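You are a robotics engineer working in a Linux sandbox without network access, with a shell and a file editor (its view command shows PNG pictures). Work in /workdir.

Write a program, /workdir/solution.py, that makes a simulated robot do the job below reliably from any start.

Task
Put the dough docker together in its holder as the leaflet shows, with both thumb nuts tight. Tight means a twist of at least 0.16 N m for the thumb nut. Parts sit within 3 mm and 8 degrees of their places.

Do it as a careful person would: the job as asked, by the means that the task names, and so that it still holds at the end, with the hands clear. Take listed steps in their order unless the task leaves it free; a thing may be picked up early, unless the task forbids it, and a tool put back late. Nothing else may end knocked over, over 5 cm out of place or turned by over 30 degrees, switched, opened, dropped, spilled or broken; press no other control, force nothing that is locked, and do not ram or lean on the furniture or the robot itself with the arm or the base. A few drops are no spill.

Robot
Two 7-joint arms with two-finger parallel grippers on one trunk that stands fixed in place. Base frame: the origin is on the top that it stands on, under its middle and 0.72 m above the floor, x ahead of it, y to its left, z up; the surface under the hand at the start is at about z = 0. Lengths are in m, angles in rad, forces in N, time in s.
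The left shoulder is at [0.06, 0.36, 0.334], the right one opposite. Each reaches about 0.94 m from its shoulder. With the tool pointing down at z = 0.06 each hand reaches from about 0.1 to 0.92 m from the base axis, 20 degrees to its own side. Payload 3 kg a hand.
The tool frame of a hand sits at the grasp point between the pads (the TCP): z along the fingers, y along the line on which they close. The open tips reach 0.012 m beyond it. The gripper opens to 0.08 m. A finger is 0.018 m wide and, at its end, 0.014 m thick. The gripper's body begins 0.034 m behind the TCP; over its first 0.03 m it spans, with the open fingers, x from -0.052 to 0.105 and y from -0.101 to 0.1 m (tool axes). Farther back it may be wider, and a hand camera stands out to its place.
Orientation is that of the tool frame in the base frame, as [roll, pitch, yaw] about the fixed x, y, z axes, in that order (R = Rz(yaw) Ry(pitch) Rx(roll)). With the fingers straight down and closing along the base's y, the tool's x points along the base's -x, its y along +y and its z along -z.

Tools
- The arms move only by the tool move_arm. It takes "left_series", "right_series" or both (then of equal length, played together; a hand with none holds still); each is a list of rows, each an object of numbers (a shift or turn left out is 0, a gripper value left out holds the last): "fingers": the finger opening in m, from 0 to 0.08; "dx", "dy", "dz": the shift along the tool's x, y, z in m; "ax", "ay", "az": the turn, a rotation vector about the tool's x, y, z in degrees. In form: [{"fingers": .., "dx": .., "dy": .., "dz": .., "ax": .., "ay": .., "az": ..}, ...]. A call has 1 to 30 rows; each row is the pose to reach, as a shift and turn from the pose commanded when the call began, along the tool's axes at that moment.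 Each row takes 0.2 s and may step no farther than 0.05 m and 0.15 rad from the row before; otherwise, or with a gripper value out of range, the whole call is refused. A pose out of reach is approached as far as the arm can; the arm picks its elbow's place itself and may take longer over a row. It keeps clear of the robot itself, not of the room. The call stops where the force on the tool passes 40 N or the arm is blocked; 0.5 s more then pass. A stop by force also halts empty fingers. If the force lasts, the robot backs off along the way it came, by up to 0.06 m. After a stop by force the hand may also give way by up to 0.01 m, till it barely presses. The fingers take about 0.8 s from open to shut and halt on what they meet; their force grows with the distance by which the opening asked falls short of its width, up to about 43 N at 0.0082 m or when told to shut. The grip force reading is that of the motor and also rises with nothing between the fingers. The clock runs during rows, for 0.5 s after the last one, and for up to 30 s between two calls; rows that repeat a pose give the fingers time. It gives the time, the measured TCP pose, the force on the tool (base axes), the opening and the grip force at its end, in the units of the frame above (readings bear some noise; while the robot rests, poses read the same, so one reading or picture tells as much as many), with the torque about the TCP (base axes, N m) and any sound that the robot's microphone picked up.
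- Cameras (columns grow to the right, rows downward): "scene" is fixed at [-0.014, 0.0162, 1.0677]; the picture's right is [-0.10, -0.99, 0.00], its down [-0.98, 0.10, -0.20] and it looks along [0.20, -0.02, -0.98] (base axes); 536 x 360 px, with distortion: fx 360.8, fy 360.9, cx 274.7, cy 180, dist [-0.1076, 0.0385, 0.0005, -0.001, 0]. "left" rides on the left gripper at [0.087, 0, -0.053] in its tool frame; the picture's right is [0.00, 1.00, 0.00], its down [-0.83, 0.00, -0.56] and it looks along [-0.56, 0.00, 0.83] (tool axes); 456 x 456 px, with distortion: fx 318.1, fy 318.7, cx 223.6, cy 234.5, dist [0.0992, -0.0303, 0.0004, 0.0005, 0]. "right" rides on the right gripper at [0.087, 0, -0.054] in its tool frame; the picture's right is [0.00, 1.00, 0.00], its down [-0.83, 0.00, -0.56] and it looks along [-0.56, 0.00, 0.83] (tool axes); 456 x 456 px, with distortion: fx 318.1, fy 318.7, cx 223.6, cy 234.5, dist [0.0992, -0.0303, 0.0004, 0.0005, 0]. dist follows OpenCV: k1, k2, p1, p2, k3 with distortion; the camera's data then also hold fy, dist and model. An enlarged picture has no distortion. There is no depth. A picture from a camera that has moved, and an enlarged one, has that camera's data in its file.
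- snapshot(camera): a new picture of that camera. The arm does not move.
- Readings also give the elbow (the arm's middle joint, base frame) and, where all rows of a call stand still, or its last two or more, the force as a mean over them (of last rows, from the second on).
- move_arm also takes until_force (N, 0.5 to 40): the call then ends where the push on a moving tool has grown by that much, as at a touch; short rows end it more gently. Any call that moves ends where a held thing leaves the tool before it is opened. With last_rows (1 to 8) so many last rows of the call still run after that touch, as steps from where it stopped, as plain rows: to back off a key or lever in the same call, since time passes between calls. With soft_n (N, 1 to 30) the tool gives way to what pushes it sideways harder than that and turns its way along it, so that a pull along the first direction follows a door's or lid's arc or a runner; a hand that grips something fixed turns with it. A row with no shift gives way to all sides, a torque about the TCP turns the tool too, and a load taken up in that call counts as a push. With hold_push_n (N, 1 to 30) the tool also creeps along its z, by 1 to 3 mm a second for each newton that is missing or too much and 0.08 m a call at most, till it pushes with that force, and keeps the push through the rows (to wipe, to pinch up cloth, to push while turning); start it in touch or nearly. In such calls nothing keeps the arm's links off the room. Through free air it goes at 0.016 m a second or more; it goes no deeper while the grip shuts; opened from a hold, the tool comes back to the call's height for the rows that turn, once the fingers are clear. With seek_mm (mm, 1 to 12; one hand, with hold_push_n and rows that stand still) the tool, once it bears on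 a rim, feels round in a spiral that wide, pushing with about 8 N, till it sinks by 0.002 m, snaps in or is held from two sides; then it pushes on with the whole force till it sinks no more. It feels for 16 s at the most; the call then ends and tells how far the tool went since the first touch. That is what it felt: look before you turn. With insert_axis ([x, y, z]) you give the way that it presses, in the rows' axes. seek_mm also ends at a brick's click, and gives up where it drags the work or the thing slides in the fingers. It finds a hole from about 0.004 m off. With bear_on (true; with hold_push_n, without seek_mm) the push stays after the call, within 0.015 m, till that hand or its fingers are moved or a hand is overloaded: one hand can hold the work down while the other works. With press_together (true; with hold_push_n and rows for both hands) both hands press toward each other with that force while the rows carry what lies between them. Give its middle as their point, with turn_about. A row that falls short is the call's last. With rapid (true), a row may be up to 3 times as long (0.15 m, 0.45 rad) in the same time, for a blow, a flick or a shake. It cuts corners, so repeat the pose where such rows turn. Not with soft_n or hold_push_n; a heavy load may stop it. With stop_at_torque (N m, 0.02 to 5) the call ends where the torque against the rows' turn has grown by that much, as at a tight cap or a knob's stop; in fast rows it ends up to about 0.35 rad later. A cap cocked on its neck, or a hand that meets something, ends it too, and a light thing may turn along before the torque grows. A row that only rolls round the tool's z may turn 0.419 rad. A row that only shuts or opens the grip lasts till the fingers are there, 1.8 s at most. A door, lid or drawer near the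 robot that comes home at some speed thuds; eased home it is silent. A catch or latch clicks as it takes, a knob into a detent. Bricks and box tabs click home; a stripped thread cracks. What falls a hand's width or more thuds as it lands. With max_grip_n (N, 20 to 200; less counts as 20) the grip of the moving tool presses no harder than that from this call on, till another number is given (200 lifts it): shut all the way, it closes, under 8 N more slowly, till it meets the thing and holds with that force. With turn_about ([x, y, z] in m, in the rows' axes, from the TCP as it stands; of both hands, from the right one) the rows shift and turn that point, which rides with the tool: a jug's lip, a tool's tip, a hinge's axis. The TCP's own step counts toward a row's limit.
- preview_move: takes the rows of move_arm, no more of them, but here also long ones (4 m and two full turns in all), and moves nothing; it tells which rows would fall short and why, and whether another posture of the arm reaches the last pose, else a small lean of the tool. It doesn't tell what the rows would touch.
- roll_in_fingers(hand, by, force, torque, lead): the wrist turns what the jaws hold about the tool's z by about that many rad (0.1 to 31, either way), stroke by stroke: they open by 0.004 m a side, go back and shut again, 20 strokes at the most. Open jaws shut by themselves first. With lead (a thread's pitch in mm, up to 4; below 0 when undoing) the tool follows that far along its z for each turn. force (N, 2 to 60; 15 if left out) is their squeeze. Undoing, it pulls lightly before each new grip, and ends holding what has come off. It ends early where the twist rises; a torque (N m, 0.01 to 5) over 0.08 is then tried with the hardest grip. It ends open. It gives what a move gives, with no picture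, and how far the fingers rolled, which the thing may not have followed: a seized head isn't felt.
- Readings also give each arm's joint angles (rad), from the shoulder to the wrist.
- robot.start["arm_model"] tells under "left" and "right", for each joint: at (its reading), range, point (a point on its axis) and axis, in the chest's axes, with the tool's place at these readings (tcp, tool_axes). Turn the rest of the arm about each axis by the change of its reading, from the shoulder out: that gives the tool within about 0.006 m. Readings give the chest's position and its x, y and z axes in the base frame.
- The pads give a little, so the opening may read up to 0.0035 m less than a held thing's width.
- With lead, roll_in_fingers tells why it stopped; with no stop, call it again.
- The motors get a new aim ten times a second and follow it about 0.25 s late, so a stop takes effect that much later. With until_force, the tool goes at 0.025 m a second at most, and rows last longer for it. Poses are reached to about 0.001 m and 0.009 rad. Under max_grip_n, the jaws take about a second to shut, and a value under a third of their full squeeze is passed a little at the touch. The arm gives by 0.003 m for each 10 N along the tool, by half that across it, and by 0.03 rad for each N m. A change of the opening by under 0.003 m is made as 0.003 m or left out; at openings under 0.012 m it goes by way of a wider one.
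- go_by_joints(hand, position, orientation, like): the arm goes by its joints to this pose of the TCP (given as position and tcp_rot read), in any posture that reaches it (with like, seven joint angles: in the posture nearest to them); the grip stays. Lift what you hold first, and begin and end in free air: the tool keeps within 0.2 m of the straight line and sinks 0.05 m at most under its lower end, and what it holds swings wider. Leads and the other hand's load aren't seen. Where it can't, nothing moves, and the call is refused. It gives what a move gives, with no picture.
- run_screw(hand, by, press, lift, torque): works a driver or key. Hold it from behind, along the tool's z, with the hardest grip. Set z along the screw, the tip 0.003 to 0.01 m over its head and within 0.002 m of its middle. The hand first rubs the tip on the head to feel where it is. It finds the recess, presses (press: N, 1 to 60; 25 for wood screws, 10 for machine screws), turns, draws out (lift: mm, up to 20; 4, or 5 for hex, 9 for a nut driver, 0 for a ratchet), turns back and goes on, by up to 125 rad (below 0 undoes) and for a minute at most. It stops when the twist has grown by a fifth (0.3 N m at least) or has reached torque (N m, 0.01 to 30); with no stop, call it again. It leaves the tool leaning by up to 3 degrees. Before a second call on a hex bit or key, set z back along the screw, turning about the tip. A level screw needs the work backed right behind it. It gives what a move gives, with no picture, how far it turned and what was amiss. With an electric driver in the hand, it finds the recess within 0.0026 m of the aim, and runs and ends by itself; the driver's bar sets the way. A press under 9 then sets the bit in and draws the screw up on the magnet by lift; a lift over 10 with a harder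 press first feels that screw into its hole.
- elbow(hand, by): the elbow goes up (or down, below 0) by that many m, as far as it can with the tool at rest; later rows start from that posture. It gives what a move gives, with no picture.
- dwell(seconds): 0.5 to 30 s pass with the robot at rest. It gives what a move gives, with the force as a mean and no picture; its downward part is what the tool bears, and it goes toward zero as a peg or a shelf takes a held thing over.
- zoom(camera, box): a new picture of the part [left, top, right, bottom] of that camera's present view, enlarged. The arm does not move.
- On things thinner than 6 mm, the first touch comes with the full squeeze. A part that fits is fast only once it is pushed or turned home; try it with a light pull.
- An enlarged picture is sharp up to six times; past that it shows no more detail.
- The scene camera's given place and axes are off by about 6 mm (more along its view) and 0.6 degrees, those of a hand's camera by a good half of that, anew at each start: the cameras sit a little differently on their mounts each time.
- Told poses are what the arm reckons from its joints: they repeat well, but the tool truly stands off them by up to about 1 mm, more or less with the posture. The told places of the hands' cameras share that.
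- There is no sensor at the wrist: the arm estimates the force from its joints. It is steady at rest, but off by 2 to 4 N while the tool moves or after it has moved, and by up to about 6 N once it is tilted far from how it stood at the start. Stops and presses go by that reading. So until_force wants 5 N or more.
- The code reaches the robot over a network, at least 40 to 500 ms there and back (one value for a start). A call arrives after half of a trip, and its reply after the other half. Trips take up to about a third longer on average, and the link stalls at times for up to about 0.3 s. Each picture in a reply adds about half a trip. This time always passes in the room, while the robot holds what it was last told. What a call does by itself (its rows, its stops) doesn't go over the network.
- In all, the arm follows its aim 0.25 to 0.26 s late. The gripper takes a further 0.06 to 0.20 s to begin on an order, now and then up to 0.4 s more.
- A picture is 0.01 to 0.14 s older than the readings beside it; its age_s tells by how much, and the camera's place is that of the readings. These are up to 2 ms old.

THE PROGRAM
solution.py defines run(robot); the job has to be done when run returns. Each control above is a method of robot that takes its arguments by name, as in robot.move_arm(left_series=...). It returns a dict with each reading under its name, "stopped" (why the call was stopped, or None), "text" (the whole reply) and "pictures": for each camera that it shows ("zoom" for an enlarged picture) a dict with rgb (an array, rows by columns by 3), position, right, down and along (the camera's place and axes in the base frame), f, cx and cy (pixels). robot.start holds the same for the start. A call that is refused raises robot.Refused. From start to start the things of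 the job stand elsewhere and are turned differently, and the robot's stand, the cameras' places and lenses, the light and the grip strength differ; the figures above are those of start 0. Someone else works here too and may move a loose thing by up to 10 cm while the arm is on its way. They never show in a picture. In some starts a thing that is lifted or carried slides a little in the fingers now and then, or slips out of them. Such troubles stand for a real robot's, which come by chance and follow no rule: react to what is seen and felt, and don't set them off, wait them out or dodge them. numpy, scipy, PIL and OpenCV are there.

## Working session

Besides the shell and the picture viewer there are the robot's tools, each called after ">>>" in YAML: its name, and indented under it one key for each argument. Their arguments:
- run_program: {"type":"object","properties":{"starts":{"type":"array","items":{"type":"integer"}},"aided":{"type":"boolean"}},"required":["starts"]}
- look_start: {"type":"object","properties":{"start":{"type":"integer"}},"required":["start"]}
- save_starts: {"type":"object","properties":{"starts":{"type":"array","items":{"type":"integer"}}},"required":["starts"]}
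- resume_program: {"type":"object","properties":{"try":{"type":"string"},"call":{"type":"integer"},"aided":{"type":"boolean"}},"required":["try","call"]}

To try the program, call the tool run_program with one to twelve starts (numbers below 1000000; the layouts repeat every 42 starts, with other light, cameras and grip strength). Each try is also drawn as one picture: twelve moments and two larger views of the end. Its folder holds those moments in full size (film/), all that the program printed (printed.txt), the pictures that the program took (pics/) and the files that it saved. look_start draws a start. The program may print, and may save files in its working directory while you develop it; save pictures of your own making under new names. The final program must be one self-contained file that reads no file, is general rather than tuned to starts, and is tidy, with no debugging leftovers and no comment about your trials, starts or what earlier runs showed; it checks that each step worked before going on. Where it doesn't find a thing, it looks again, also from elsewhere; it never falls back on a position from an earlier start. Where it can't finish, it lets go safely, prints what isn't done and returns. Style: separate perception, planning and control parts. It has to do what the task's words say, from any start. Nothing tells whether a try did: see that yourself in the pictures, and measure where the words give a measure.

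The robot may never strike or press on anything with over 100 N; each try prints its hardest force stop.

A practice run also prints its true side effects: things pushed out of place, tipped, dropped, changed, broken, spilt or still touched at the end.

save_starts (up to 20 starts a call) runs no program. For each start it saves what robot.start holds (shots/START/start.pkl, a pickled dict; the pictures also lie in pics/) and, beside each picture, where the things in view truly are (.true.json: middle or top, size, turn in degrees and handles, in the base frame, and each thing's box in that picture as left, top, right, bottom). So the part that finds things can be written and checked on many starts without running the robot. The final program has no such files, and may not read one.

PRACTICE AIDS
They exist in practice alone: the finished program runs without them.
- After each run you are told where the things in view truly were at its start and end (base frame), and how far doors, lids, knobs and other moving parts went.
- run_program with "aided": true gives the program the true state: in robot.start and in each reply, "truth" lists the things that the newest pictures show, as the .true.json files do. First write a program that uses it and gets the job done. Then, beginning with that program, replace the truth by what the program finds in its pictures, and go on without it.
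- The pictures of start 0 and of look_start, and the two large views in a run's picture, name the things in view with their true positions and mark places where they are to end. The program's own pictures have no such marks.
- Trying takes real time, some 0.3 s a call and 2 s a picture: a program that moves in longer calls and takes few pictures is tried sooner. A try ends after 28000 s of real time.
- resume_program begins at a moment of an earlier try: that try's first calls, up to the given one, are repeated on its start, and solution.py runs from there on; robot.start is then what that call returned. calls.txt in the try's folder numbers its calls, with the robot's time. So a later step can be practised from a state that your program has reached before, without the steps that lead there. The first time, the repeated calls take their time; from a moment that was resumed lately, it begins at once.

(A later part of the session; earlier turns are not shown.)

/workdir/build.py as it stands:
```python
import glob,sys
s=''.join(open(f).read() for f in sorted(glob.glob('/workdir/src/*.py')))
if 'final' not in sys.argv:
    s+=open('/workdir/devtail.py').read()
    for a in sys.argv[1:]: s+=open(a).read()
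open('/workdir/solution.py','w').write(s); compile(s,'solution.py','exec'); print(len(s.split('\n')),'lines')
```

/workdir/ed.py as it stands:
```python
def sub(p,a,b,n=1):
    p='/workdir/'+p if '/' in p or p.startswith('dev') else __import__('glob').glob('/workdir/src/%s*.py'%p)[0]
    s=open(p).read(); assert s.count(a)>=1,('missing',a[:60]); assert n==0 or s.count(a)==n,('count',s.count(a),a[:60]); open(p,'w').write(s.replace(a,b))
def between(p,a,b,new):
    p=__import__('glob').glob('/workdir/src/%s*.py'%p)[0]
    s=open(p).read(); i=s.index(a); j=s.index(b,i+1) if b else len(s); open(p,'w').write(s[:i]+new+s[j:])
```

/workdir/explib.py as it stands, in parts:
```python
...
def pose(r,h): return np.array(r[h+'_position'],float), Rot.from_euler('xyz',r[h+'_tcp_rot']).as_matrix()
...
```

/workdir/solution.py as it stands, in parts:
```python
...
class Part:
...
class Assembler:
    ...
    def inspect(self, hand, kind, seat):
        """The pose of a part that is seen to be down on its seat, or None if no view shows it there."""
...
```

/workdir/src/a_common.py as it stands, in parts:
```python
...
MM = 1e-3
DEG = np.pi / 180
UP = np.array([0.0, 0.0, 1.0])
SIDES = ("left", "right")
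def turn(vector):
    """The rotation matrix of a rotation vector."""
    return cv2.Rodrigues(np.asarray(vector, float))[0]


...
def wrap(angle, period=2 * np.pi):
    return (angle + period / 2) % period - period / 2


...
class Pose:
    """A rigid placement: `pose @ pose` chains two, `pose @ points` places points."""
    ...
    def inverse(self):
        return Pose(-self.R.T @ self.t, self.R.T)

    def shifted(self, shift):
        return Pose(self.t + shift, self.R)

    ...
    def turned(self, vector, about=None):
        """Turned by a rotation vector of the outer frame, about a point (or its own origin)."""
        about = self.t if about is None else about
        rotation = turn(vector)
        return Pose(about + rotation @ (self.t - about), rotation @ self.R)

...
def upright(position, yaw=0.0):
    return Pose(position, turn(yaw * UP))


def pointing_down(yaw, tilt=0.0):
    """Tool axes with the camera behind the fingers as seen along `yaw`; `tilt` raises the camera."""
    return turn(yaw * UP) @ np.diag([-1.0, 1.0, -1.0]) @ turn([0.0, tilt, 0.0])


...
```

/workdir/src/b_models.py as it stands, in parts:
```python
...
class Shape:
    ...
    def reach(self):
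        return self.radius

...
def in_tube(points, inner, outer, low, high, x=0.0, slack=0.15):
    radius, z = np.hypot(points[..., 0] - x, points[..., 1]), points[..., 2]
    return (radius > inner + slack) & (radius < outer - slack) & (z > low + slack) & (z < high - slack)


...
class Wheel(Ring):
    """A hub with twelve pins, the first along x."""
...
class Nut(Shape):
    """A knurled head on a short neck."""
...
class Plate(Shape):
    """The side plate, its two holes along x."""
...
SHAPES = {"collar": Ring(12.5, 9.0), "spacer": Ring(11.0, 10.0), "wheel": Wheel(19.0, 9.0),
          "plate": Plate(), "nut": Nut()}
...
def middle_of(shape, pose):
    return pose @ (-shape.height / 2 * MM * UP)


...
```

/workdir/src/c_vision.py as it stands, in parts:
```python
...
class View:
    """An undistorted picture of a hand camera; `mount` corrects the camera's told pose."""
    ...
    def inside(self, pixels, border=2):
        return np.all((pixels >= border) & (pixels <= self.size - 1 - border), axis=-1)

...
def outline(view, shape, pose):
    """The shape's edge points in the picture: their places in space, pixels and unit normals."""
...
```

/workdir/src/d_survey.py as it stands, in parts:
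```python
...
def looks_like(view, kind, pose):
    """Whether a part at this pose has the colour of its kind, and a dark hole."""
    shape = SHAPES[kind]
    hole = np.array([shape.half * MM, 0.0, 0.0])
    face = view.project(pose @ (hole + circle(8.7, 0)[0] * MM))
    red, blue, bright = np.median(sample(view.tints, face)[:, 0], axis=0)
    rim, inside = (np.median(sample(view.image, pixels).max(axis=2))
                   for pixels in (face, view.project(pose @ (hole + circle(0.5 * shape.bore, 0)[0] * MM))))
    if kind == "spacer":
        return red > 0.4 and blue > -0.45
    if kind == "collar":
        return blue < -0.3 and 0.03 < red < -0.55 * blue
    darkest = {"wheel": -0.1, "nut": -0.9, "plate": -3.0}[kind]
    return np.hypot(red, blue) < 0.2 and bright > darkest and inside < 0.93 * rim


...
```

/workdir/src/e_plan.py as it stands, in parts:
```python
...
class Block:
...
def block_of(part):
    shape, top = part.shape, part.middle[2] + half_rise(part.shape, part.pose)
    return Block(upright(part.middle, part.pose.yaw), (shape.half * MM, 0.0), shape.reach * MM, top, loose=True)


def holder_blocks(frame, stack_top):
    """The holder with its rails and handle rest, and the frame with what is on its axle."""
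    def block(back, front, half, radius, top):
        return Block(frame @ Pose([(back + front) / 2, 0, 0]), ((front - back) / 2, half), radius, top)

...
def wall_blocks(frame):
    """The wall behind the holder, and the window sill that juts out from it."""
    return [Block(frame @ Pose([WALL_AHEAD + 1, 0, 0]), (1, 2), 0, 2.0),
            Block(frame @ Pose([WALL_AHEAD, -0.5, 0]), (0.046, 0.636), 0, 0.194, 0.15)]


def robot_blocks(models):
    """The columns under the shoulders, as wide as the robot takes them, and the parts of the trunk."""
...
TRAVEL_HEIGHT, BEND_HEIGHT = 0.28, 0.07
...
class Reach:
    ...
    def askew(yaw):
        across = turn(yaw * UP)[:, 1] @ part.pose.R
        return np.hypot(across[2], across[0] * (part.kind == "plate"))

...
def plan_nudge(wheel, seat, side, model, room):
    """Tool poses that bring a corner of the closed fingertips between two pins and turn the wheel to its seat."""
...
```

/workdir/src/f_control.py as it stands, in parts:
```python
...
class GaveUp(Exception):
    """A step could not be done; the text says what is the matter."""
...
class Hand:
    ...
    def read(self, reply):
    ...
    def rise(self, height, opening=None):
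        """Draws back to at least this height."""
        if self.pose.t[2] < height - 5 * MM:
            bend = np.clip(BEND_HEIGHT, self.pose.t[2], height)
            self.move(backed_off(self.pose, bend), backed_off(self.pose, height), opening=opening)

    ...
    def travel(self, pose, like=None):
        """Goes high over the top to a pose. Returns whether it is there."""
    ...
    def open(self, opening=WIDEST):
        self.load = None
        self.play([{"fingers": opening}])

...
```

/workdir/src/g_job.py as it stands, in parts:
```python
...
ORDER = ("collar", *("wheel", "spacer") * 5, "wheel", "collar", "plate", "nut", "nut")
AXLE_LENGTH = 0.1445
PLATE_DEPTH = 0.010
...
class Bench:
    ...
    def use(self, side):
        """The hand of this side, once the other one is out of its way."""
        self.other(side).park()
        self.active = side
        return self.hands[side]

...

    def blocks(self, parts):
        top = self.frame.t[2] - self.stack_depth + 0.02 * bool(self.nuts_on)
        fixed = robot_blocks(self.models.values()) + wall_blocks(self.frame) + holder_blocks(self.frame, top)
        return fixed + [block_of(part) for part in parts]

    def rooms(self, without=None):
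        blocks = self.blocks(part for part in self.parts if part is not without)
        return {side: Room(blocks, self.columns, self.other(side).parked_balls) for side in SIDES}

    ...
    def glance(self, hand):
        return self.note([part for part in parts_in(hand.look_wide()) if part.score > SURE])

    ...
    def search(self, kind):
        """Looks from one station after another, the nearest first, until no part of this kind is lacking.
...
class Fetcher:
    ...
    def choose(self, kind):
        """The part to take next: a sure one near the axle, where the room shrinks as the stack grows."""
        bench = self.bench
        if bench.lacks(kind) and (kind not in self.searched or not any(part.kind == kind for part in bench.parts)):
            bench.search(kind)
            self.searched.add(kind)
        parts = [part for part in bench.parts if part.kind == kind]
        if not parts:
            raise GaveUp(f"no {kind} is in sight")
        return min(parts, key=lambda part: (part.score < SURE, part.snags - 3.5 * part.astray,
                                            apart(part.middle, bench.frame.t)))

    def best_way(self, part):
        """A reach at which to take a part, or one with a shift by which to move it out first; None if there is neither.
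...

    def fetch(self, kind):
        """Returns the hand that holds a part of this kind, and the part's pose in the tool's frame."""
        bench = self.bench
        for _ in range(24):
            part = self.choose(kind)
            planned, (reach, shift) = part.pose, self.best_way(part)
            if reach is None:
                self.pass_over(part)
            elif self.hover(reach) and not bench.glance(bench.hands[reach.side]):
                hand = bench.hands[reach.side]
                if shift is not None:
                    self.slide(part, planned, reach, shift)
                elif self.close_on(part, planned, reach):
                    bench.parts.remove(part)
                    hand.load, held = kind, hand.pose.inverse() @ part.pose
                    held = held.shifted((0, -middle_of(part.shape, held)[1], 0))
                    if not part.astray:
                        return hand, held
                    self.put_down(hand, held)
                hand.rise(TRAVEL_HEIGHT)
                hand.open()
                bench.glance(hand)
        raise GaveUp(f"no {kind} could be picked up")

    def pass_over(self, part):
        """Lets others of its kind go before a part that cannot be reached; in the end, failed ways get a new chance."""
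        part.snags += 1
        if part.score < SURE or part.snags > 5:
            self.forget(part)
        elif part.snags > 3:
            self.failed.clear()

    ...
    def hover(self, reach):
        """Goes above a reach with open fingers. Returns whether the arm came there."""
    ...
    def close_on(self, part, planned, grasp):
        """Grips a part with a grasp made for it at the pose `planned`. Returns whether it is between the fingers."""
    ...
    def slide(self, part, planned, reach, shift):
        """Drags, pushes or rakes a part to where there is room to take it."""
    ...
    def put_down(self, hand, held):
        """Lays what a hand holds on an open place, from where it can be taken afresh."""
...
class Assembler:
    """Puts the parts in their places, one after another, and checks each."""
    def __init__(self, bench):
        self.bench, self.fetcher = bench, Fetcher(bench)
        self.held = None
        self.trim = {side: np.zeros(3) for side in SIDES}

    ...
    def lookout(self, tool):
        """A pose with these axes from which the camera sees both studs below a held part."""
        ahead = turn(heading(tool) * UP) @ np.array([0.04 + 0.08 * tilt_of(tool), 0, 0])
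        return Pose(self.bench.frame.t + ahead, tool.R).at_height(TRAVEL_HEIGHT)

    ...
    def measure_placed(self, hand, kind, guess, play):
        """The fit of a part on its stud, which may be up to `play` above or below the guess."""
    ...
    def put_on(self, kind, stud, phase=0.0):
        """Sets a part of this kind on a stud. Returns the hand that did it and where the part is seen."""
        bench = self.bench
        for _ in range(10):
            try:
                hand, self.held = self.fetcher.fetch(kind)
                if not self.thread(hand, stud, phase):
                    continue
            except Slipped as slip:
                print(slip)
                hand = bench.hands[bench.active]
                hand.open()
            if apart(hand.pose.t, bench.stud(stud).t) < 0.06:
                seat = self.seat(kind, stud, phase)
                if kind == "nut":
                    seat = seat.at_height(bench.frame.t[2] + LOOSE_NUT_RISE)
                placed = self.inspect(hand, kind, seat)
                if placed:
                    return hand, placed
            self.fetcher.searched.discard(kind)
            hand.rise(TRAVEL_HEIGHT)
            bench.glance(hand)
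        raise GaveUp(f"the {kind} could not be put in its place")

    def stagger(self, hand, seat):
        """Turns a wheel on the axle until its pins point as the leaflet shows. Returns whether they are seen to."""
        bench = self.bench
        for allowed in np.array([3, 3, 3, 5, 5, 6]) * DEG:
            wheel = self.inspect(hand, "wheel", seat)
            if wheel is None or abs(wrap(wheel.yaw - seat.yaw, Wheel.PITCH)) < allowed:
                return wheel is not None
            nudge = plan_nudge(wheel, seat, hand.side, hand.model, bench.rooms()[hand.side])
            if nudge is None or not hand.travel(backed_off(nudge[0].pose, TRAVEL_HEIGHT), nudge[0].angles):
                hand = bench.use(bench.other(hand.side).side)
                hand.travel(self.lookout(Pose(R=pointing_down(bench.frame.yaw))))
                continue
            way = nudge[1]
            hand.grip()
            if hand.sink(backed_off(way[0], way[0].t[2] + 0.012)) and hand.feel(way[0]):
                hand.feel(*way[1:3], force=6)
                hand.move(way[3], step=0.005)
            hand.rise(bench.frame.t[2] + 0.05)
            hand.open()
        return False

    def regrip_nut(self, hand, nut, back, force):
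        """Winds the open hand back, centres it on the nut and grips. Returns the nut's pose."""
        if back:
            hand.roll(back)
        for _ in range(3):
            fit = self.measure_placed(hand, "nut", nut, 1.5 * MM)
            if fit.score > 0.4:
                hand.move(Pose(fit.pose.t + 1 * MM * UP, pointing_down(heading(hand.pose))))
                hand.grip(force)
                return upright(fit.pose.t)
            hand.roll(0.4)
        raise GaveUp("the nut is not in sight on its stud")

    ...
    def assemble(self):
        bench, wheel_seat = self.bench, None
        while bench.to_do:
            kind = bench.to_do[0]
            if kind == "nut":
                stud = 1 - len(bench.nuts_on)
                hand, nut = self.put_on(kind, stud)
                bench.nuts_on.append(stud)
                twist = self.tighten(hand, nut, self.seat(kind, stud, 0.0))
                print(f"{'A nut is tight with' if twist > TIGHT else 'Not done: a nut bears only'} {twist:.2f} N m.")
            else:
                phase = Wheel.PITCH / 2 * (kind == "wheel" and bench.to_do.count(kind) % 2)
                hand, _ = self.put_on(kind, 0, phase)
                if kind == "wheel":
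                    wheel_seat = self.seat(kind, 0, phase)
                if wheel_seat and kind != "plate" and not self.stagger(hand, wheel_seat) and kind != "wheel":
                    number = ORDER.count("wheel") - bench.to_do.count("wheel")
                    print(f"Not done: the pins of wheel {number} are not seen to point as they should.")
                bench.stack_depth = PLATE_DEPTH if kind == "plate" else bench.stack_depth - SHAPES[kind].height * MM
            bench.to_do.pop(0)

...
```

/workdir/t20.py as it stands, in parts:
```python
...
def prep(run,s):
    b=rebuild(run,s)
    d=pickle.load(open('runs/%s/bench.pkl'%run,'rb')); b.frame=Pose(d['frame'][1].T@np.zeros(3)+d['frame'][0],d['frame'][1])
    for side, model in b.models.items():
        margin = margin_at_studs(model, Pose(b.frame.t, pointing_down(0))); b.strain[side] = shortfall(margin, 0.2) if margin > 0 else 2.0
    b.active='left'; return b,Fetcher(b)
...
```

```bash
cd /workdir; grep -n -A14 "^def holder_blocks" src/e_plan.py; grep -n -A36 "^def rate_reaches" src/e_plan.py; grep -n -B2 -A6 "def astray" src/*.py; sed -n '/^class Plate/,/^def middle_of/p' src/b_models.py
```

```text
129:def holder_blocks(frame, stack_top):
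130-    """The holder with its rails and handle rest, and the frame with what is on its axle."""
131-    def block(back, front, half, radius, top):
132-        return Block(frame @ Pose([(back + front) / 2, 0, 0]), ((front - back) / 2, half), radius, top)
133-
134-    tip, span = frame.t[2], STUD_SPAN * MM
135-    return [block(*HOLDER[0], HOLDER[1], 0, 0.011), block(HOLDER[0][0], 0.09, HOLDER[1], 0, 0.022),
136-            block(0.139, 0.164, 0.027, 0, 0.092), block(span, 0.19, 0, 0.016, 0.098),
137-            block(0, 0, 0, 0.005, tip), block(span, span, 0, 0.009, tip),
138-            block(0, 0, 0, Wheel.reach * MM, min(stack_top, tip - 0.029)),
139-            block(0, span, 0, 0.014, stack_top * (stack_top > tip - 0.015))]
140-
141-
142-WALL_AHEAD = 0.448
143-
245:def rate_reaches(side, model, room, poses, opening, width):
246-    """The poses that the arm can come down to, and close its fingers at, with room to spare."""
247-    if not poses:
248-        return []
249-    fingers = room.around(poses, finger_points(opening, width))
250-    body = np.full(len(poses), room.FAR)
251-    free = np.flatnonzero(fingers > 1 * MM)
252-    for rise in (0, 0.025, 0.06, 0.11, 0.18, 0.26):
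253-        if len(free):
254-            raised = [backed_off(poses[i], poses[i].t[2] + rise) for i in free]
255-            points = np.vstack([HAND_BODY, finger_points(opening, opening)]) if rise > 0.05 else HAND_BODY
256-            body[free] = np.minimum(body[free], room.around(raised, points))
257-            free = free[body[free] > 3 * MM]
258-    if not len(free):
259-        return []
260-    poses = [poses[i] for i in free]
261-    angles, (margin, arm, steered) = None, np.ones((3, len(poses)))
262-    for share in (0, 0.4, 1):
263-        angles, spare = model.solve([backed_off(pose, pose.t[2] + share * (TRAVEL_HEIGHT - pose.t[2]))
264-                                     for pose in poses], angles)
265-        margin, arm = np.minimum(margin, spare), np.minimum(arm, room.around_arm(model, angles))
266-        steered = np.minimum(steered, room.around_arm(model, angles, lenient=True))
267-    stretch = np.array([apart(pose.t, model.points[0]) for pose in poses])
268-    costs = (shortfall(fingers[free], 0.008) + 2 * shortfall(body[free], 0.025) + 2 * shortfall(arm, 0.03)
269-             + 1.5 * shortfall(margin, 0.35) + 2 * np.maximum(0, stretch - 0.55)
270-             + 0.06 * np.abs([heading(pose) for pose in poses]))
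271-    return [Reach(side, pose, opening, width, posture, cost) for pose, posture, cost, ok
272-            in zip(poses, angles, costs, (margin > 0.04) & (steered > 0))
273-            if ok and arc_is_clear(model, room, pose, posture)]
274-
275-
276-def arc_is_clear(model, room, pose, angles):
277-    arc = plan_arc(model, backed_off(pose, TRAVEL_HEIGHT), angles)[0]
278-    return len(arc) == 1 or room.around(arc, HAND_BODY).min() > 3 * MM
279-
280-
281-def can_hover(model, room, pose):
src/d_survey.py-22-
src/d_survey.py-23-    @property
src/d_survey.py:24:    def astray(self):
src/d_survey.py-25-        """Whether it lies otherwise than flat on the top."""
src/d_survey.py-26-        return self.pose.lean > 6 * DEG or self.pose.t[2] > (self.shape.height + 5) * MM
src/d_survey.py-27-
src/d_survey.py-28-
src/d_survey.py-29-def past_fingers(view):
src/d_survey.py-30-    """The mask of the pixels that the open fingers leave free."""
class Plate(Shape):
    """The side plate, its two holes along x."""
    radius, height, bore, half = 14.0, 9.0, 3.55, STUD_SPAN / 2
    yaws, period, reversible = np.arange(0, 180, 7.5) * DEG, np.pi, True

    def curves(self, eye):
        r, found = self.radius, []
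        for s in (-1, 1):
            found += [circle(self.bore, 0, s * self.half)] * 2
            for z in (0, -self.height):
                found += [circle(r, z, s * self.half, -s * np.pi / 2, -s * np.pi / 2 + np.pi),
                          segment((-self.half, s * r, z), (self.half, s * r, z), 1.5)]
        return found

    def contains(self, points):
        x, y, z = np.abs(points[..., 0]), points[..., 1], points[..., 2]
        body = np.hypot(np.maximum(0, x - self.half), y) < self.radius - 0.15
        return body & (np.hypot(x - self.half, y) > self.bore + 0.15) & (z < -0.15) & (z > 0.15 - self.height)


class Stud(Shape):
    """The upper end of the axle or of the bridge post; the origin is the tip of its thread."""
    LENGTH = 19.0

    def __init__(self, radius, bevel, bare):
        self.radius, self.bevel, self.bare = radius, bevel, bare

    def curves(self, eye):
        r, top, b = self.radius, -self.LENGTH, self.bevel
        found = [circle(2, 0), circle(2, 0), *flanks((0, 0, 0), (0, 0, -2), (2, 3), eye, 0.5),
                 *flanks((0, 0, -2), (0, 0, max(top, -self.bare)), (3, 3), eye, 0.6)]
        if self.bare > self.LENGTH:
            found += [circle(3, top + 0.3), circle(r - b, top), circle(r, top - b)]
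        if self.bare > self.LENGTH + 3:
            found += flanks((0, 0, top - b), (0, 0, -self.bare), (r, r), eye)
        return found

    def contains(self, points):
        z = points[..., 2]
        shaft = self.radius - np.maximum(0, z + self.LENGTH + self.bevel)
        outer = np.where(z > -self.LENGTH, np.minimum(2.9, 2 - z / 2), shaft)
        return in_tube(points, -1, outer, -150, 0)


class Frame(Shape):
    """The tops of the axle and the bridge post; the origin is the axle's tip, x points to the handle.

    `pieces` are the shapes that are to be seen there, each with its place.
    """

    def __init__(self, pieces):
        self.pieces = [(shape, np.array(at, float)) for shape, at in pieces]

    def curves(self, eye):
        return [(points + at, tangents) for shape, at in self.pieces for points, tangents in shape.curves(eye - at)]

    def contains(self, points):
        return np.any([shape.contains(points - at) for shape, at in self.pieces], axis=0)


SHAPES = {"collar": Ring(12.5, 9.0), "spacer": Ring(11.0, 10.0), "wheel": Wheel(19.0, 9.0),
          "plate": Plate(), "nut": Nut()}


def studs_shape(depth, nuts_on):
    """The studs that have no nut on, as far as they stand free over a stack this far below their tips (mm)."""
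    studs = Stud(5.0, 0.6, min(45.0, depth)), Stud(9.0, 0.0, 40.0 if depth > Stud.LENGTH - 3 else depth)
    return Frame((stud, (index * STUD_SPAN, 0, 0)) for index, stud in enumerate(studs) if index not in nuts_on)


def capped_shape(depth, nuts_on):
    """The plate this far below the studs' tips (mm), with the nuts that are on it."""
    nuts = [(SHAPES["nut"], (index * STUD_SPAN, 0, Nut.height - depth)) for index in nuts_on]
    return Frame([(SHAPES["plate"], (STUD_SPAN / 2, 0, -depth)), *nuts])


def middle_of(shape, pose):
```

```bash
cd /workdir; cat > t31.py <<'E'
from t20 import *
import time
for run in ('038_start56','038_start57','038_start58','038_start59','038_start63'):
    b,F=prep(run,int(run[-2:])%42); b.parts=[]; A=Assembler(b)
    for n in (1,3,6):
        b.stack_depth=AXLE_LENGTH-sum(SHAPES[k].height for k in ORDER[:2*n-1])*MM
        seat=A.seat('wheel',0,0.0); out=[]
        for extra in ((9,19) if n<6 else (9,18,None)):
            b.stack_depth=PLATE_DEPTH if extra is None else AXLE_LENGTH-(sum(SHAPES[k].height for k in ORDER[:2*n-1])+extra)*MM
            for side in SIDES:
                r=plan_nudge(seat.turned(10*DEG*UP),seat,side,b.models[side],b.rooms()[side])
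                out.append('--' if r is None else '%.1f'%r[0].cost)
            out.append('|')
        print(run,n,' '.join(out),flush=True)
E
time timeout 100 python3 t31.py
```

```text
038_start56 1 -- -- | -- -- |
038_start56 3 -- -- | -- -- |
038_start56 6 -- -- | -- -- | -- -- |
038_start57 1 -- -- | -- -- |
038_start57 3 -- -- | -- -- |
038_start57 6 -- -- | -- -- | -- -- |
038_start58 1 -- -- | -- -- |
038_start58 3 -- -- | -- -- |
038_start58 6 -- -- | -- -- | -- -- |
038_start59 1 -- -- | -- -- |
038_start59 3 -- -- | -- -- |
038_start59 6 -- -- | -- -- | -- -- |
038_start63 1 -- -- | -- -- |
038_start63 3 -- -- | -- -- |
038_start63 6 -- -- | -- -- | -- -- |
real	0m40.059s
user	0m40.044s
sys	0m0.090s
```

```bash
cd /workdir; cat > t31.py <<'E'
from t20 import *
import time
for run in ('038_start56','038_start58'):
    b,F=prep(run,int(run[-2:])%42); b.parts=[]; A=Assembler(b)
    for n in (1,3,6):
        b.stack_depth=AXLE_LENGTH-sum(SHAPES[k].height for k in ORDER[:2*n-1])*MM
        seat=A.seat('wheel',0,0.0); out=[]
        for extra in (0,):
            for side in SIDES:
                r=plan_nudge(seat.turned(10*DEG*UP),seat,side,b.models[side],b.rooms()[side])
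                out.append('--' if r is None else '%.1f'%r[0].cost)
            out.append('|')
        print(run,n,seat.t.round(3),' '.join(out),flush=True)
E
time timeout 100 python3 t31.py; grep -n -A12 "^class Block" src/e_plan.py;  grep -n -A40 "^class Room" src/e_plan.py; grep -h -c ">> stagger" runs/03[78]*/dev.log | head -1; python3 - <<'E'
import glob
for d in sorted(glob.glob('/workdir/runs/03[2-8]_start*/dev.log')):
    kind=None;n=0;ins=False
    for l in open(d):
        if '>> put_on' in l: kind=l.split('[')[1][:8]
        if '>> stagger' in l: ins=True;n=0
        elif '<< stagger' in l:
            ins=False
            if n>1: print(d[14:26],kind,n,end='; ')
        elif ins and (' move ' in l or 'go_b' in l): n+=1
E
```

```text
038_start56 1 [ 0.281 -0.031  0.037] 0.7 0.6 |
038_start56 3 [ 0.281 -0.031  0.075] 0.6 0.5 |
038_start56 6 [ 0.281 -0.031  0.132] 0.2 0.2 |
038_start58 1 [ 0.23  -0.08   0.038] 0.7 2.3 |
038_start58 3 [ 0.23  -0.08   0.076] 0.6 -- |
038_start58 6 [ 0.23  -0.08   0.133] 0.3 0.9 |
107:class Block:
108-    """An upright box with rounded corners. `leeway` is how far the robot can steer its forearm round it by itself."""
109-    pose: Pose
110-    half: tuple
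111-    radius: float
112-    top: float
113-    bottom: float = -1.0
114-    leeway: float = 0.0
115-    loose: bool = False
116-
117-    def distance(self, points):
118-        local = np.abs((points[..., :2] - self.pose.t[:2]) @ turn(self.pose.yaw * UP)[:2, :2])
119-        beside = np.linalg.norm(np.maximum(local - self.half, 0), axis=-1) - self.radius
171:class Room:
172-    """What the hands must keep clear of."""
173-    FAR = 0.06
174-
175-    def __init__(self, blocks, columns, balls=((), ())):
176-        self.blocks, self.columns, self.balls = blocks, columns, balls
177-
178-    def distance(self, points, lenient=False):
179-        flat, far = points.reshape(-1, 3), 2 * self.FAR
180-        nearest, middle = np.full(len(flat), far), flat.mean(axis=0)
181-        reach = np.linalg.norm(flat - middle, axis=1).max() + far
182-        if self.columns.query(middle)[0] < reach:
183-            nearest = np.minimum(nearest, self.columns.query(flat, distance_upper_bound=far)[0] - 3 * MM)
184-        for block in self.blocks:
185-            if block.distance(middle) < reach:
186-                nearest = np.minimum(nearest, block.distance(flat) + lenient * block.leeway)
187-        for centre, radius in zip(*self.balls):
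188-            if np.linalg.norm(centre - middle) - radius < reach:
189-                nearest = np.minimum(nearest, np.linalg.norm(flat - centre, axis=1) - radius)
190-        return nearest.reshape(points.shape[:-1])
191-
192-    def around(self, poses, points):
193-        """For each tool pose, the least room around points that ride with the tool."""
194-        return self.distance(np.array([pose @ points for pose in poses])).min(axis=1)
195-
196-    def around_arm(self, model, angles, lenient=False):
197-        centres, radii = model.forearm(angles)
198-        return (self.distance(centres[:, 2:], lenient) - radii[2:]).min(axis=1)
199-
200-    def around_swing(self, model, start, stop):
201-        """The least room around the forearm and the hand while the joints turn evenly between two postures."""
202-        postures = np.linspace(start, stop, 20)
203-        poses = [Pose(t, R) for t, R in zip(*model.forward(postures)[:2])]
204-        hand = np.vstack([HAND_BODY[::3], finger_points(WIDEST, 0.0)[::3]])
205-        return min(self.around_arm(model, postures).min(), self.around(poses, hand).min())
206-
207-
208-TRAVEL_HEIGHT, BEND_HEIGHT = 0.28, 0.07
209-WIDTHS = {"collar": 0.025, "spacer": 0.022, "wheel": 0.057, "plate": 0.028, "nut": 0.026}
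210-WIDEST, SPARE_OPENING, PUSH_GAP = 0.08, 0.012, 0.005
211-
12
032_start2/d 'wheel', 25; 032_start2/d 'wheel', 9; 032_start2/d 'spacer' 7; 032_start2/d 'wheel', 9; 032_start2/d 'wheel', 9; 032_start9/d 'wheel', 17; 032_start9/d 'wheel', 9; 037_start46/ 'spacer' 7; 037_start54/ 'wheel', 9; 037_start54/ 'wheel', 25; 037_start54/ 'collar' 19; 038_start60/ 'wheel', 9; 
real	0m7.978s
user	0m8.077s
sys	0m0.061s
```

```bash
cd /workdir; cp -r src src_bak_1535; cat > /tmp/e.py <<'E'
import sys; sys.path.insert(0,'/workdir')
from ed import *
sub('e','def holder_blocks(frame, stack_top):','def holder_blocks(frame, stack_top, wheels_top):')
sub('e','min(stack_top, tip - 0.029)),','min(stack_top, wheels_top, tip - 0.029)),')
sub('g','''    def blocks(self, parts):
        top = self.frame.t[2] - self.stack_depth + 0.02 * bool(self.nuts_on)
        fixed = robot_blocks(self.models.values()) + wall_blocks(self.frame) + holder_blocks(self.frame, top)
        return fixed + [block_of(part) for part in parts]

    def rooms(self, without=None):
        blocks = self.blocks(part for part in self.parts if part is not without)
''','''    def blocks(self, parts, wheels_top=np.inf):
        top = self.frame.t[2] - self.stack_depth + 0.02 * bool(self.nuts_on)
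        return (robot_blocks(self.models.values()) + wall_blocks(self.frame)
                + holder_blocks(self.frame, top, wheels_top) + [block_of(part) for part in parts])

    def rooms(self, without=None, wheels_top=np.inf):
        """Each hand's room; it may touch the part `without`, and wheels on the axle that lie over `wheels_top`."""
        blocks = self.blocks((part for part in self.parts if part is not without), wheels_top)
''')
between('g','    def fetch(self, kind):','    def pass_over','''    def try_for(self, part, keep):
        """One try at a part. Returns the hand that holds it and its pose in the tool's frame, or None.

        A part that lay astray, or is not to be kept, is laid down flat instead.
        """
        bench = self.bench
        planned, (reach, shift) = part.pose, self.best_way(part)
        if reach is None:
            self.pass_over(part)
        elif self.hover(reach) and not bench.glance(bench.hands[reach.side]):
            hand = bench.hands[reach.side]
            if shift is not None:
                self.slide(part, planned, reach, shift)
            elif self.close_on(part, planned, reach):
                bench.parts.remove(part)
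                hand.load, held = part.kind, hand.pose.inverse() @ part.pose
                held = held.shifted((0, -middle_of(part.shape, held)[1], 0))
                if keep and not part.astray:
                    return hand, held
                self.put_down(hand, held)
            hand.rise(TRAVEL_HEIGHT)
            hand.open()
            bench.glance(hand)
        return None

    def fetch(self, kind):
        """Returns the hand that holds a part of this kind, and the part's pose in the tool's frame."""
        for _ in range(24):
            taken = self.try_for(self.choose(kind), keep=True)
            if taken:
                return taken
        raise GaveUp(f"no {kind} could be picked up")

    def clear_strays(self, kind):
        """Lays flat the parts of this kind that have fallen askew."""
        for _ in range(12):
            part = self.choose(kind)
            if not part.astray:
                return
            self.try_for(part, keep=False)

''')
sub('g','''        self.held = None
''','''        self.held, self.wheel_seat = None, None
''')
sub('g','''        for _ in range(10):
            try:
                hand, self.held''','''        for attempt in range(10):
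            try:
                if attempt and self.wheel_seat and kind not in ("spacer", "collar"):
                    self.mend_stagger(kind)
                hand, self.held''')
sub('g','''            nudge = plan_nudge(wheel, seat, hand.side, hand.model, bench.rooms()[hand.side])
''','''            room = bench.rooms(wheels_top=seat.t[2] - SHAPES["wheel"].height * MM)[hand.side]
            nudge = plan_nudge(wheel, seat, hand.side, hand.model, room)
''')
sub('g','''    def regrip_nut(self''','''    def mend_stagger(self, kind):
        """Sets the top wheel right again after a mishap with a part of this kind, which may have struck its pins."""
        bench = self.bench
        self.fetcher.clear_strays(kind)
        hand = bench.use(min(SIDES, key=lambda side: (bench.strain[side] > 1, side != bench.active)))
        hand.travel(self.lookout(Pose(R=pointing_down(bench.frame.yaw))))
        hand.open()
        self.check_stagger(hand)

    def check_stagger(self, hand):
        if not self.stagger(hand, self.wheel_seat):
            number = ORDER.count("wheel") - self.bench.to_do.count("wheel")
            print(f"Not done: the pins of wheel {number} are not seen to point as they should.")

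    def regrip_nut(self''')
sub('g','''        bench, wheel_seat = self.bench, None
''','''        bench = self.bench
''')
sub('g','''                    wheel_seat = self.seat(kind, 0, phase)
                if wheel_seat and kind != "plate" and not self.stagger(hand, wheel_seat) and kind != "wheel":
                    number = ORDER.count("wheel") - bench.to_do.count("wheel")
                    print(f"Not done: the pins of wheel {number} are not seen to point as they should.")
''','''                    self.wheel_seat = self.seat(kind, 0, phase)
                    self.stagger(hand, self.wheel_seat)
                elif self.wheel_seat and kind != "plate":
                    self.check_stagger(hand)
''')
E
python3 /tmp/e.py; awk 'length>120' src/*.py; grep -n "holder_blocks\|\.blocks(" src/*.py
cat > t32.py <<'E'
import glob,pickle,numpy as np,time,re
src=''.join(open(f).read() for f in sorted(glob.glob('/workdir/src/*.py'))); exec(src)
class H:
    def look_at(s,*a): return s.view
h=H(); A=Assembler.__new__(Assembler); ims=[]
for d in sorted(glob.glob('/workdir/runs/038_start*')):
    L=open(d+'/dev.log').read().split('\n'); kind=None; fr=None; out=[]
    for i,l in enumerate(L):
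        if '>> put_on' in l: kind=l.split("'")[1]
        m=re.search(r'#(\d+) fit Frame ([-\d.]+) \[(.*?)\] y([-\d.]+)',l)
        n=None
        if m: fr=upright(np.array(eval(m[3]))*MM,float(m[4])*DEG)
        if m and kind=='nut' and 'fit Frame' not in L[i+1]: n=int(m[1])
        if kind=='plate' and '<< put_on' in l: n=int(re.search(r'#(\d+)',L[i-1])[1])
        if n:
            D=pickle.load(open(d+'/v/%04d.pkl'%n,'rb')); h.view=View(D['pic'],Pose(*D['mount']))
            seat=upright(fr.t-(AXLE_LENGTH-0.113)*UP,fr.yaw+15*DEG)
            f=A.measure_placed(h,'wheel',seat,3*MM); px=outline(h.view,SHAPES['wheel'],f.pose)[1]
            out.append('%s %.2f in%.2f yaw%+.1f dz%+.1f'%(kind[0],f.score,h.view.inside(px).mean(),wrap(f.pose.yaw-seat.yaw,Wheel.PITCH)/DEG,1e3*(f.pose.t[2]-seat.t[2])))
    print(d[-2:],' | '.join(out),flush=True)
E
timeout 100 python3 t32.py
```

```text
src/e_plan.py:129:def holder_blocks(frame, stack_top, wheels_top):
src/g_job.py:48:                + holder_blocks(self.frame, top, wheels_top) + [block_of(part) for part in parts])
src/g_job.py:52:        blocks = self.blocks((part for part in self.parts if part is not without), wheels_top)
src/g_job.py:91:        known = self.blocks(part for part in self.parts if part.score > 0.8)
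56 p 0.23 in0.83 yaw+0.5 dz-1.3 | n 0.20 in0.77 yaw+0.4 dz-2.5 | n 0.15 in0.78 yaw-0.7 dz-1.4
57 p 0.24 in0.83 yaw+0.6 dz-2.2 | n 0.15 in0.77 yaw+0.5 dz-2.7 | n 0.16 in0.78 yaw+0.8 dz-2.9
58 p 0.24 in0.83 yaw-0.0 dz-0.2 | n 0.26 in0.83 yaw-5.7 dz-3.2 | n 0.15 in0.73 yaw+0.7 dz-2.8
59 p 0.26 in0.94 yaw+0.2 dz-2.4 | n 0.15 in0.77 yaw+0.4 dz-2.8 | n 0.18 in0.77 yaw+0.4 dz-2.8
60 p 0.27 in0.96 yaw-0.8 dz-0.3 | n 0.13 in0.79 yaw-0.2 dz-3.1 | n 0.16 in0.78 yaw+0.1 dz-1.5
61 p 0.22 in0.84 yaw+0.3 dz-0.1 | n 0.17 in0.77 yaw-0.0 dz-0.1 | n 0.16 in0.78 yaw+1.6 dz-2.6
62 p 0.23 in0.82 yaw+0.1 dz-2.4 | n 0.15 in0.77 yaw+0.0 dz-2.9 | n 0.16 in0.78 yaw+0.2 dz-2.9 | n 0.14 in0.77 yaw+0.8 dz-2.7
63 p 0.23 in0.84 yaw-0.2 dz-0.6 | n 0.28 in0.83 yaw-0.9 dz-2.7 | n 0.14 in0.75 yaw-1.0 dz-0.4
64 p 0.22 in0.83 yaw-0.2 dz-2.5 | n 0.29 in0.81 yaw-0.4 dz-2.5 | n 0.15 in0.78 yaw-0.8 dz+0.1
65 p 0.21 in0.82 yaw+0.3 dz-1.4 | n 0.16 in0.76 yaw+0.5 dz-1.5 | n 0.15 in0.77 yaw+0.6 dz-1.5
```

```bash
cd /workdir; cat > t31.py <<'E'
from t20 import *
import time
for run in ('038_start56','038_start58','038_start59'):
    b,F=prep(run,int(run[-2:])%42); b.parts=[]; A=Assembler(b)
    for n,extras in ((1,(19,)),(3,(19,)),(6,(18,None,'nut'))):
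        b.nuts_on=[]; b.stack_depth=AXLE_LENGTH-sum(SHAPES[k].height for k in ORDER[:2*n-1])*MM
        seat=A.seat('wheel',0,0.0); out=[]
        for extra in extras:
            b.stack_depth=PLATE_DEPTH if extra in(None,'nut') else AXLE_LENGTH-(sum(SHAPES[k].height for k in ORDER[:2*n-1])+extra)*MM
            b.nuts_on=[1]*(extra=='nut')
            for side in SIDES:
                r=plan_nudge(seat.turned(10*DEG*UP),seat,side,b.models[side],b.rooms(wheels_top=seat.t[2]-9*MM)[side])
                out.append('--' if r is None else '%.1f'%r[0].cost)
            out.append('|')
        print(run,n,' '.join(out),flush=True)
E
time timeout 100 python3 t31.py
```

```text
038_start56 1 0.7 0.6 |
038_start56 3 0.6 0.5 |
038_start56 6 0.2 0.2 | 0.2 0.2 | -- -- |
038_start58 1 0.7 2.3 |
038_start58 3 0.6 -- |
038_start58 6 0.3 0.9 | 0.3 0.9 | -- -- |
038_start59 1 1.0 0.4 |
038_start59 3 0.9 0.4 |
038_start59 6 0.7 0.0 | 0.7 0.0 | -- -- |
real	0m21.683s
user	0m21.694s
sys	0m0.052s
```

```bash
cd /workdir; cat > /tmp/e.py <<'E'
import sys; sys.path.insert(0,'/workdir')
from ed import *
sub('b','''class Stud(Shape):
''','''class CappedWheel(Wheel):
    """The last wheel, half a pitch round from the frame, under its collar and the plate."""

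    def contains(self, points):
        plate, collar = SHAPES["plate"], SHAPES["collar"]
        top = collar.height + plate.height
        return (super().contains(points) | in_tube(points, -1, collar.radius, -self.height, top)
                | plate.contains(points @ turn(self.PITCH / 2 * UP).T - (plate.half, 0, top)))


class Stud(Shape):
''')
sub('b','''          "plate": Plate(), "nut": Nut()}
''','''          "plate": Plate(), "nut": Nut()}
CAPPED_WHEEL = CappedWheel(SHAPES["wheel"].radius, SHAPES["wheel"].height)
''')
sub('g','''        shape = SHAPES[kind]
        guesses = [guess.shifted(rise''','''        shape = CAPPED_WHEEL if kind == "wheel" and self.bench.capped else SHAPES[kind]
        guesses = [guess.shifted(rise''')
sub('e','def holder_blocks(frame, stack_top, wheels_top):','def holder_blocks(frame, stack_top, wheels_top, nuts_on):')
sub('e','''stack_top * (stack_top > tip - 0.015))]''','''stack_top * (stack_top > tip - 0.015)),
            *(block(index * span, index * span, 0, 0.014, stack_top + 0.02) for index in nuts_on)]''')
sub('g','''        top = self.frame.t[2] - self.stack_depth + 0.02 * bool(self.nuts_on)
        return (robot_blocks(self.models.values()) + wall_blocks(self.frame)
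                + holder_blocks(self.frame, top, wheels_top) + [block_of(part) for part in parts])
''','''        holder = holder_blocks(self.frame, self.frame.t[2] - self.stack_depth, wheels_top, self.nuts_on)
        fixed = robot_blocks(self.models.values()) + wall_blocks(self.frame) + holder
        return fixed + [block_of(part) for part in parts]
''')
E
python3 /tmp/e.py; awk 'length>120' src/*.py
sed -i 's/^h=H(); A=Assembler.__new__(Assembler)/h=H(); A=Assembler.__new__(Assembler); A.bench=H(); A.bench.capped=True/; s/outline(h.view,SHAPES\[.wheel.\]/outline(h.view,CAPPED_WHEEL/' t32.py
(timeout 100 python3 t32.py > /tmp/o1.txt &) ; sed -i 's/for n,extras in ((1,(19,)),(3,(19,)),(6,(18,None,.nut.))):/for n,extras in ((6,(None,"nut")),):/' t31.py; timeout 100 python3 t31.py; cat /tmp/o1.txt
```

```text
038_start56 6 0.2 0.2 | 0.2 0.2 |
038_start58 6 0.3 0.9 | 0.3 1.1 |
038_start59 6 0.7 0.0 | 0.7 0.0 |
56 p 0.46 in0.67 yaw+0.5 dz-1.2 | n 0.40 in0.57 yaw+0.4 dz-2.0 | n 0.37 in0.58 yaw-0.8 dz-1.3
57 p 0.49 in0.68 yaw+0.6 dz-1.9 | n 0.36 in0.57 yaw+0.5 dz-2.4 | n 0.36 in0.59 yaw+0.9 dz-1.3
58 p 0.46 in0.67 yaw+0.0 dz-0.3 | n 0.34 in0.66 yaw+5.4 dz-3.0 | n 0.35 in0.49 yaw+0.8 dz-2.7
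59 p 0.52 in0.88 yaw+0.3 dz-1.5 | n 0.34 in0.56 yaw+0.4 dz-1.7 | n 0.37 in0.58 yaw+0.4 dz-2.7
60 p 0.57 in0.92 yaw-0.8 dz-0.7 | n 0.38 in0.59 yaw-1.7 dz-1.5 | n 0.38 in0.58 yaw+0.2 dz-1.7
61 p 0.42 in0.69 yaw+0.3 dz-0.2 | n 0.31 in0.57 yaw+0.1 dz-0.1 | n 0.36 in0.58 yaw+1.6 dz-2.5
62 p 0.44 in0.66 yaw+0.1 dz-2.4 | n 0.34 in0.56 yaw+0.0 dz-2.8 | n 0.35 in0.58 yaw+0.2 dz-2.6 | n 0.36 in0.56 yaw+0.7 dz-2.8
63 p 0.49 in0.70 yaw-0.2 dz-2.1 | n 0.42 in0.67 yaw-0.8 dz-2.5 | n 0.33 in0.53 yaw-1.0 dz-0.5
64 p 0.47 in0.68 yaw-0.2 dz-2.2 | n 0.43 in0.64 yaw-0.4 dz-2.1 | n 0.32 in0.59 yaw-0.7 dz+0.3
65 p 0.45 in0.65 yaw+0.3 dz-2.2 | n 0.37 in0.56 yaw+0.5 dz-1.4 | n 0.35 in0.57 yaw+0.6 dz-1.2
```

```bash
cd /workdir; cat > t33.py <<'E'
from t20 import *
import re
d='runs/038_start60'; b,F=prep('038_start60',60%42); A=Assembler(b); log=[]
L=open(d+'/dev.log').read().split('\n'); kind=None; cases=[]
for i,l in enumerate(L):
    if '>> put_on' in l: kind=l.split("'")[1]; cases.append([kind])
    m=re.search(r'#(\d+) fit Frame ([-\d.]+) \[(.*?)\] y([-\d.]+)',l)
    if m: fr=upright(np.array(eval(m[3]))*MM,float(m[4])*DEG)
    if ('<< stagger' in l) or (kind=='plate' and '<< put_on' in l): cases[-1][1:]=[int(re.search(r'#(\d+)',[x for x in L[:i] if ' fit ' in x][-1])[1]),fr]
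for hand in b.hands.values():
    for name in ('travel','open','rise','grip','sink','feel','move','park'):
        setattr(hand,name,(lambda name,side: lambda *a,**k: log.append(side[0]+':'+name) or True)(name,hand.side))
    hand.look_at=lambda *a: VIEW
for done,nxt in ((7,'wheel'),(13,'plate'),(14,'nut')):
    k,n,fr=cases[done-1]; D=pickle.load(open(d+'/v/%04d.pkl'%n,'rb')); VIEW=View(D['pic'],Pose(*D['mount']))
    b.frame=fr; b.to_do=list(ORDER[done:]); w=min(done//2,6)
    b.stack_depth=AXLE_LENGTH-sum(SHAPES[q].height for q in ORDER[:2*w-1])*MM
    seat=A.seat('wheel',0,15*DEG*(w%2==0))
    b.stack_depth=PLATE_DEPTH if done==14 else AXLE_LENGTH-sum(SHAPES[q].height for q in ORDER[:done])*MM
    b.parts=[Part(nxt,upright([0.4,-0.2+0.07*j,SHAPES[nxt].height*MM]),1.0) for j in range(b.to_do.count(nxt))]
    for off in (0,12):
        A.wheel_seat=seat.turned(off*DEG*UP); log.clear()
        f=A.inspect(b.hands['left'],'wheel',A.wheel_seat); log.clear()
        if off: 
            st=A.stagger; cnt=[0]; ins=A.inspect
            def once(h,kk,s): cnt[0]+=1; return ins(h,kk,s) if cnt[0]==1 else s
            A.inspect=once
        A.mend_stagger(nxt)
        if off: del A.inspect
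        print(k,nxt,off,f and round(wrap(f.yaw-A.wheel_seat.yaw,Wheel.PITCH)/DEG,1),' '.join(log),flush=True)
# fetch path
F=A.fetcher; b.glance=lambda h: False; F.close_on=lambda *a: True; F.put_down=lambda h,held: log.append('put_down')
b.to_do=['nut','nut']; log.clear(); print(F.fetch('nut')[0].load, log)
b.parts=[Part('nut',Pose([0.42,-0.2,0.013],turn([np.pi/2,0,0])),1.0),Part('nut',upright([0.4,0.2,0.016]),1.0)]; b.to_do=['nut']; log.clear(); F.clear_strays('nut'); print(log)
E
timeout 120 python3 t33.py; python3 build.py final; awk 'length>120' solution.py; diff runs/040_start80/solution.py solution.py | grep -c '^[<>]'
```

```text
spacer wheel 0 -0.5 r:park l:travel l:open l:rise
spacer wheel 12 -12.5 r:park l:travel l:open l:rise l:travel l:grip l:sink l:feel l:feel l:move l:rise l:open
collar plate 0 -0.8 r:park l:travel l:open l:rise
collar plate 12 -12.8 r:park l:travel l:open l:rise l:travel l:grip l:sink l:feel l:feel l:move l:rise l:open
plate nut 0 -0.8 r:park l:travel l:open l:rise
plate nut 12 -12.8 r:park l:travel l:open l:rise l:travel l:grip l:sink l:feel l:feel l:move l:rise l:open
nut ['l:park', 'r:rise', 'r:travel']
['l:park', 'r:rise', 'r:travel', 'put_down', 'r:rise', 'r:open']
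2323 lines
119
```

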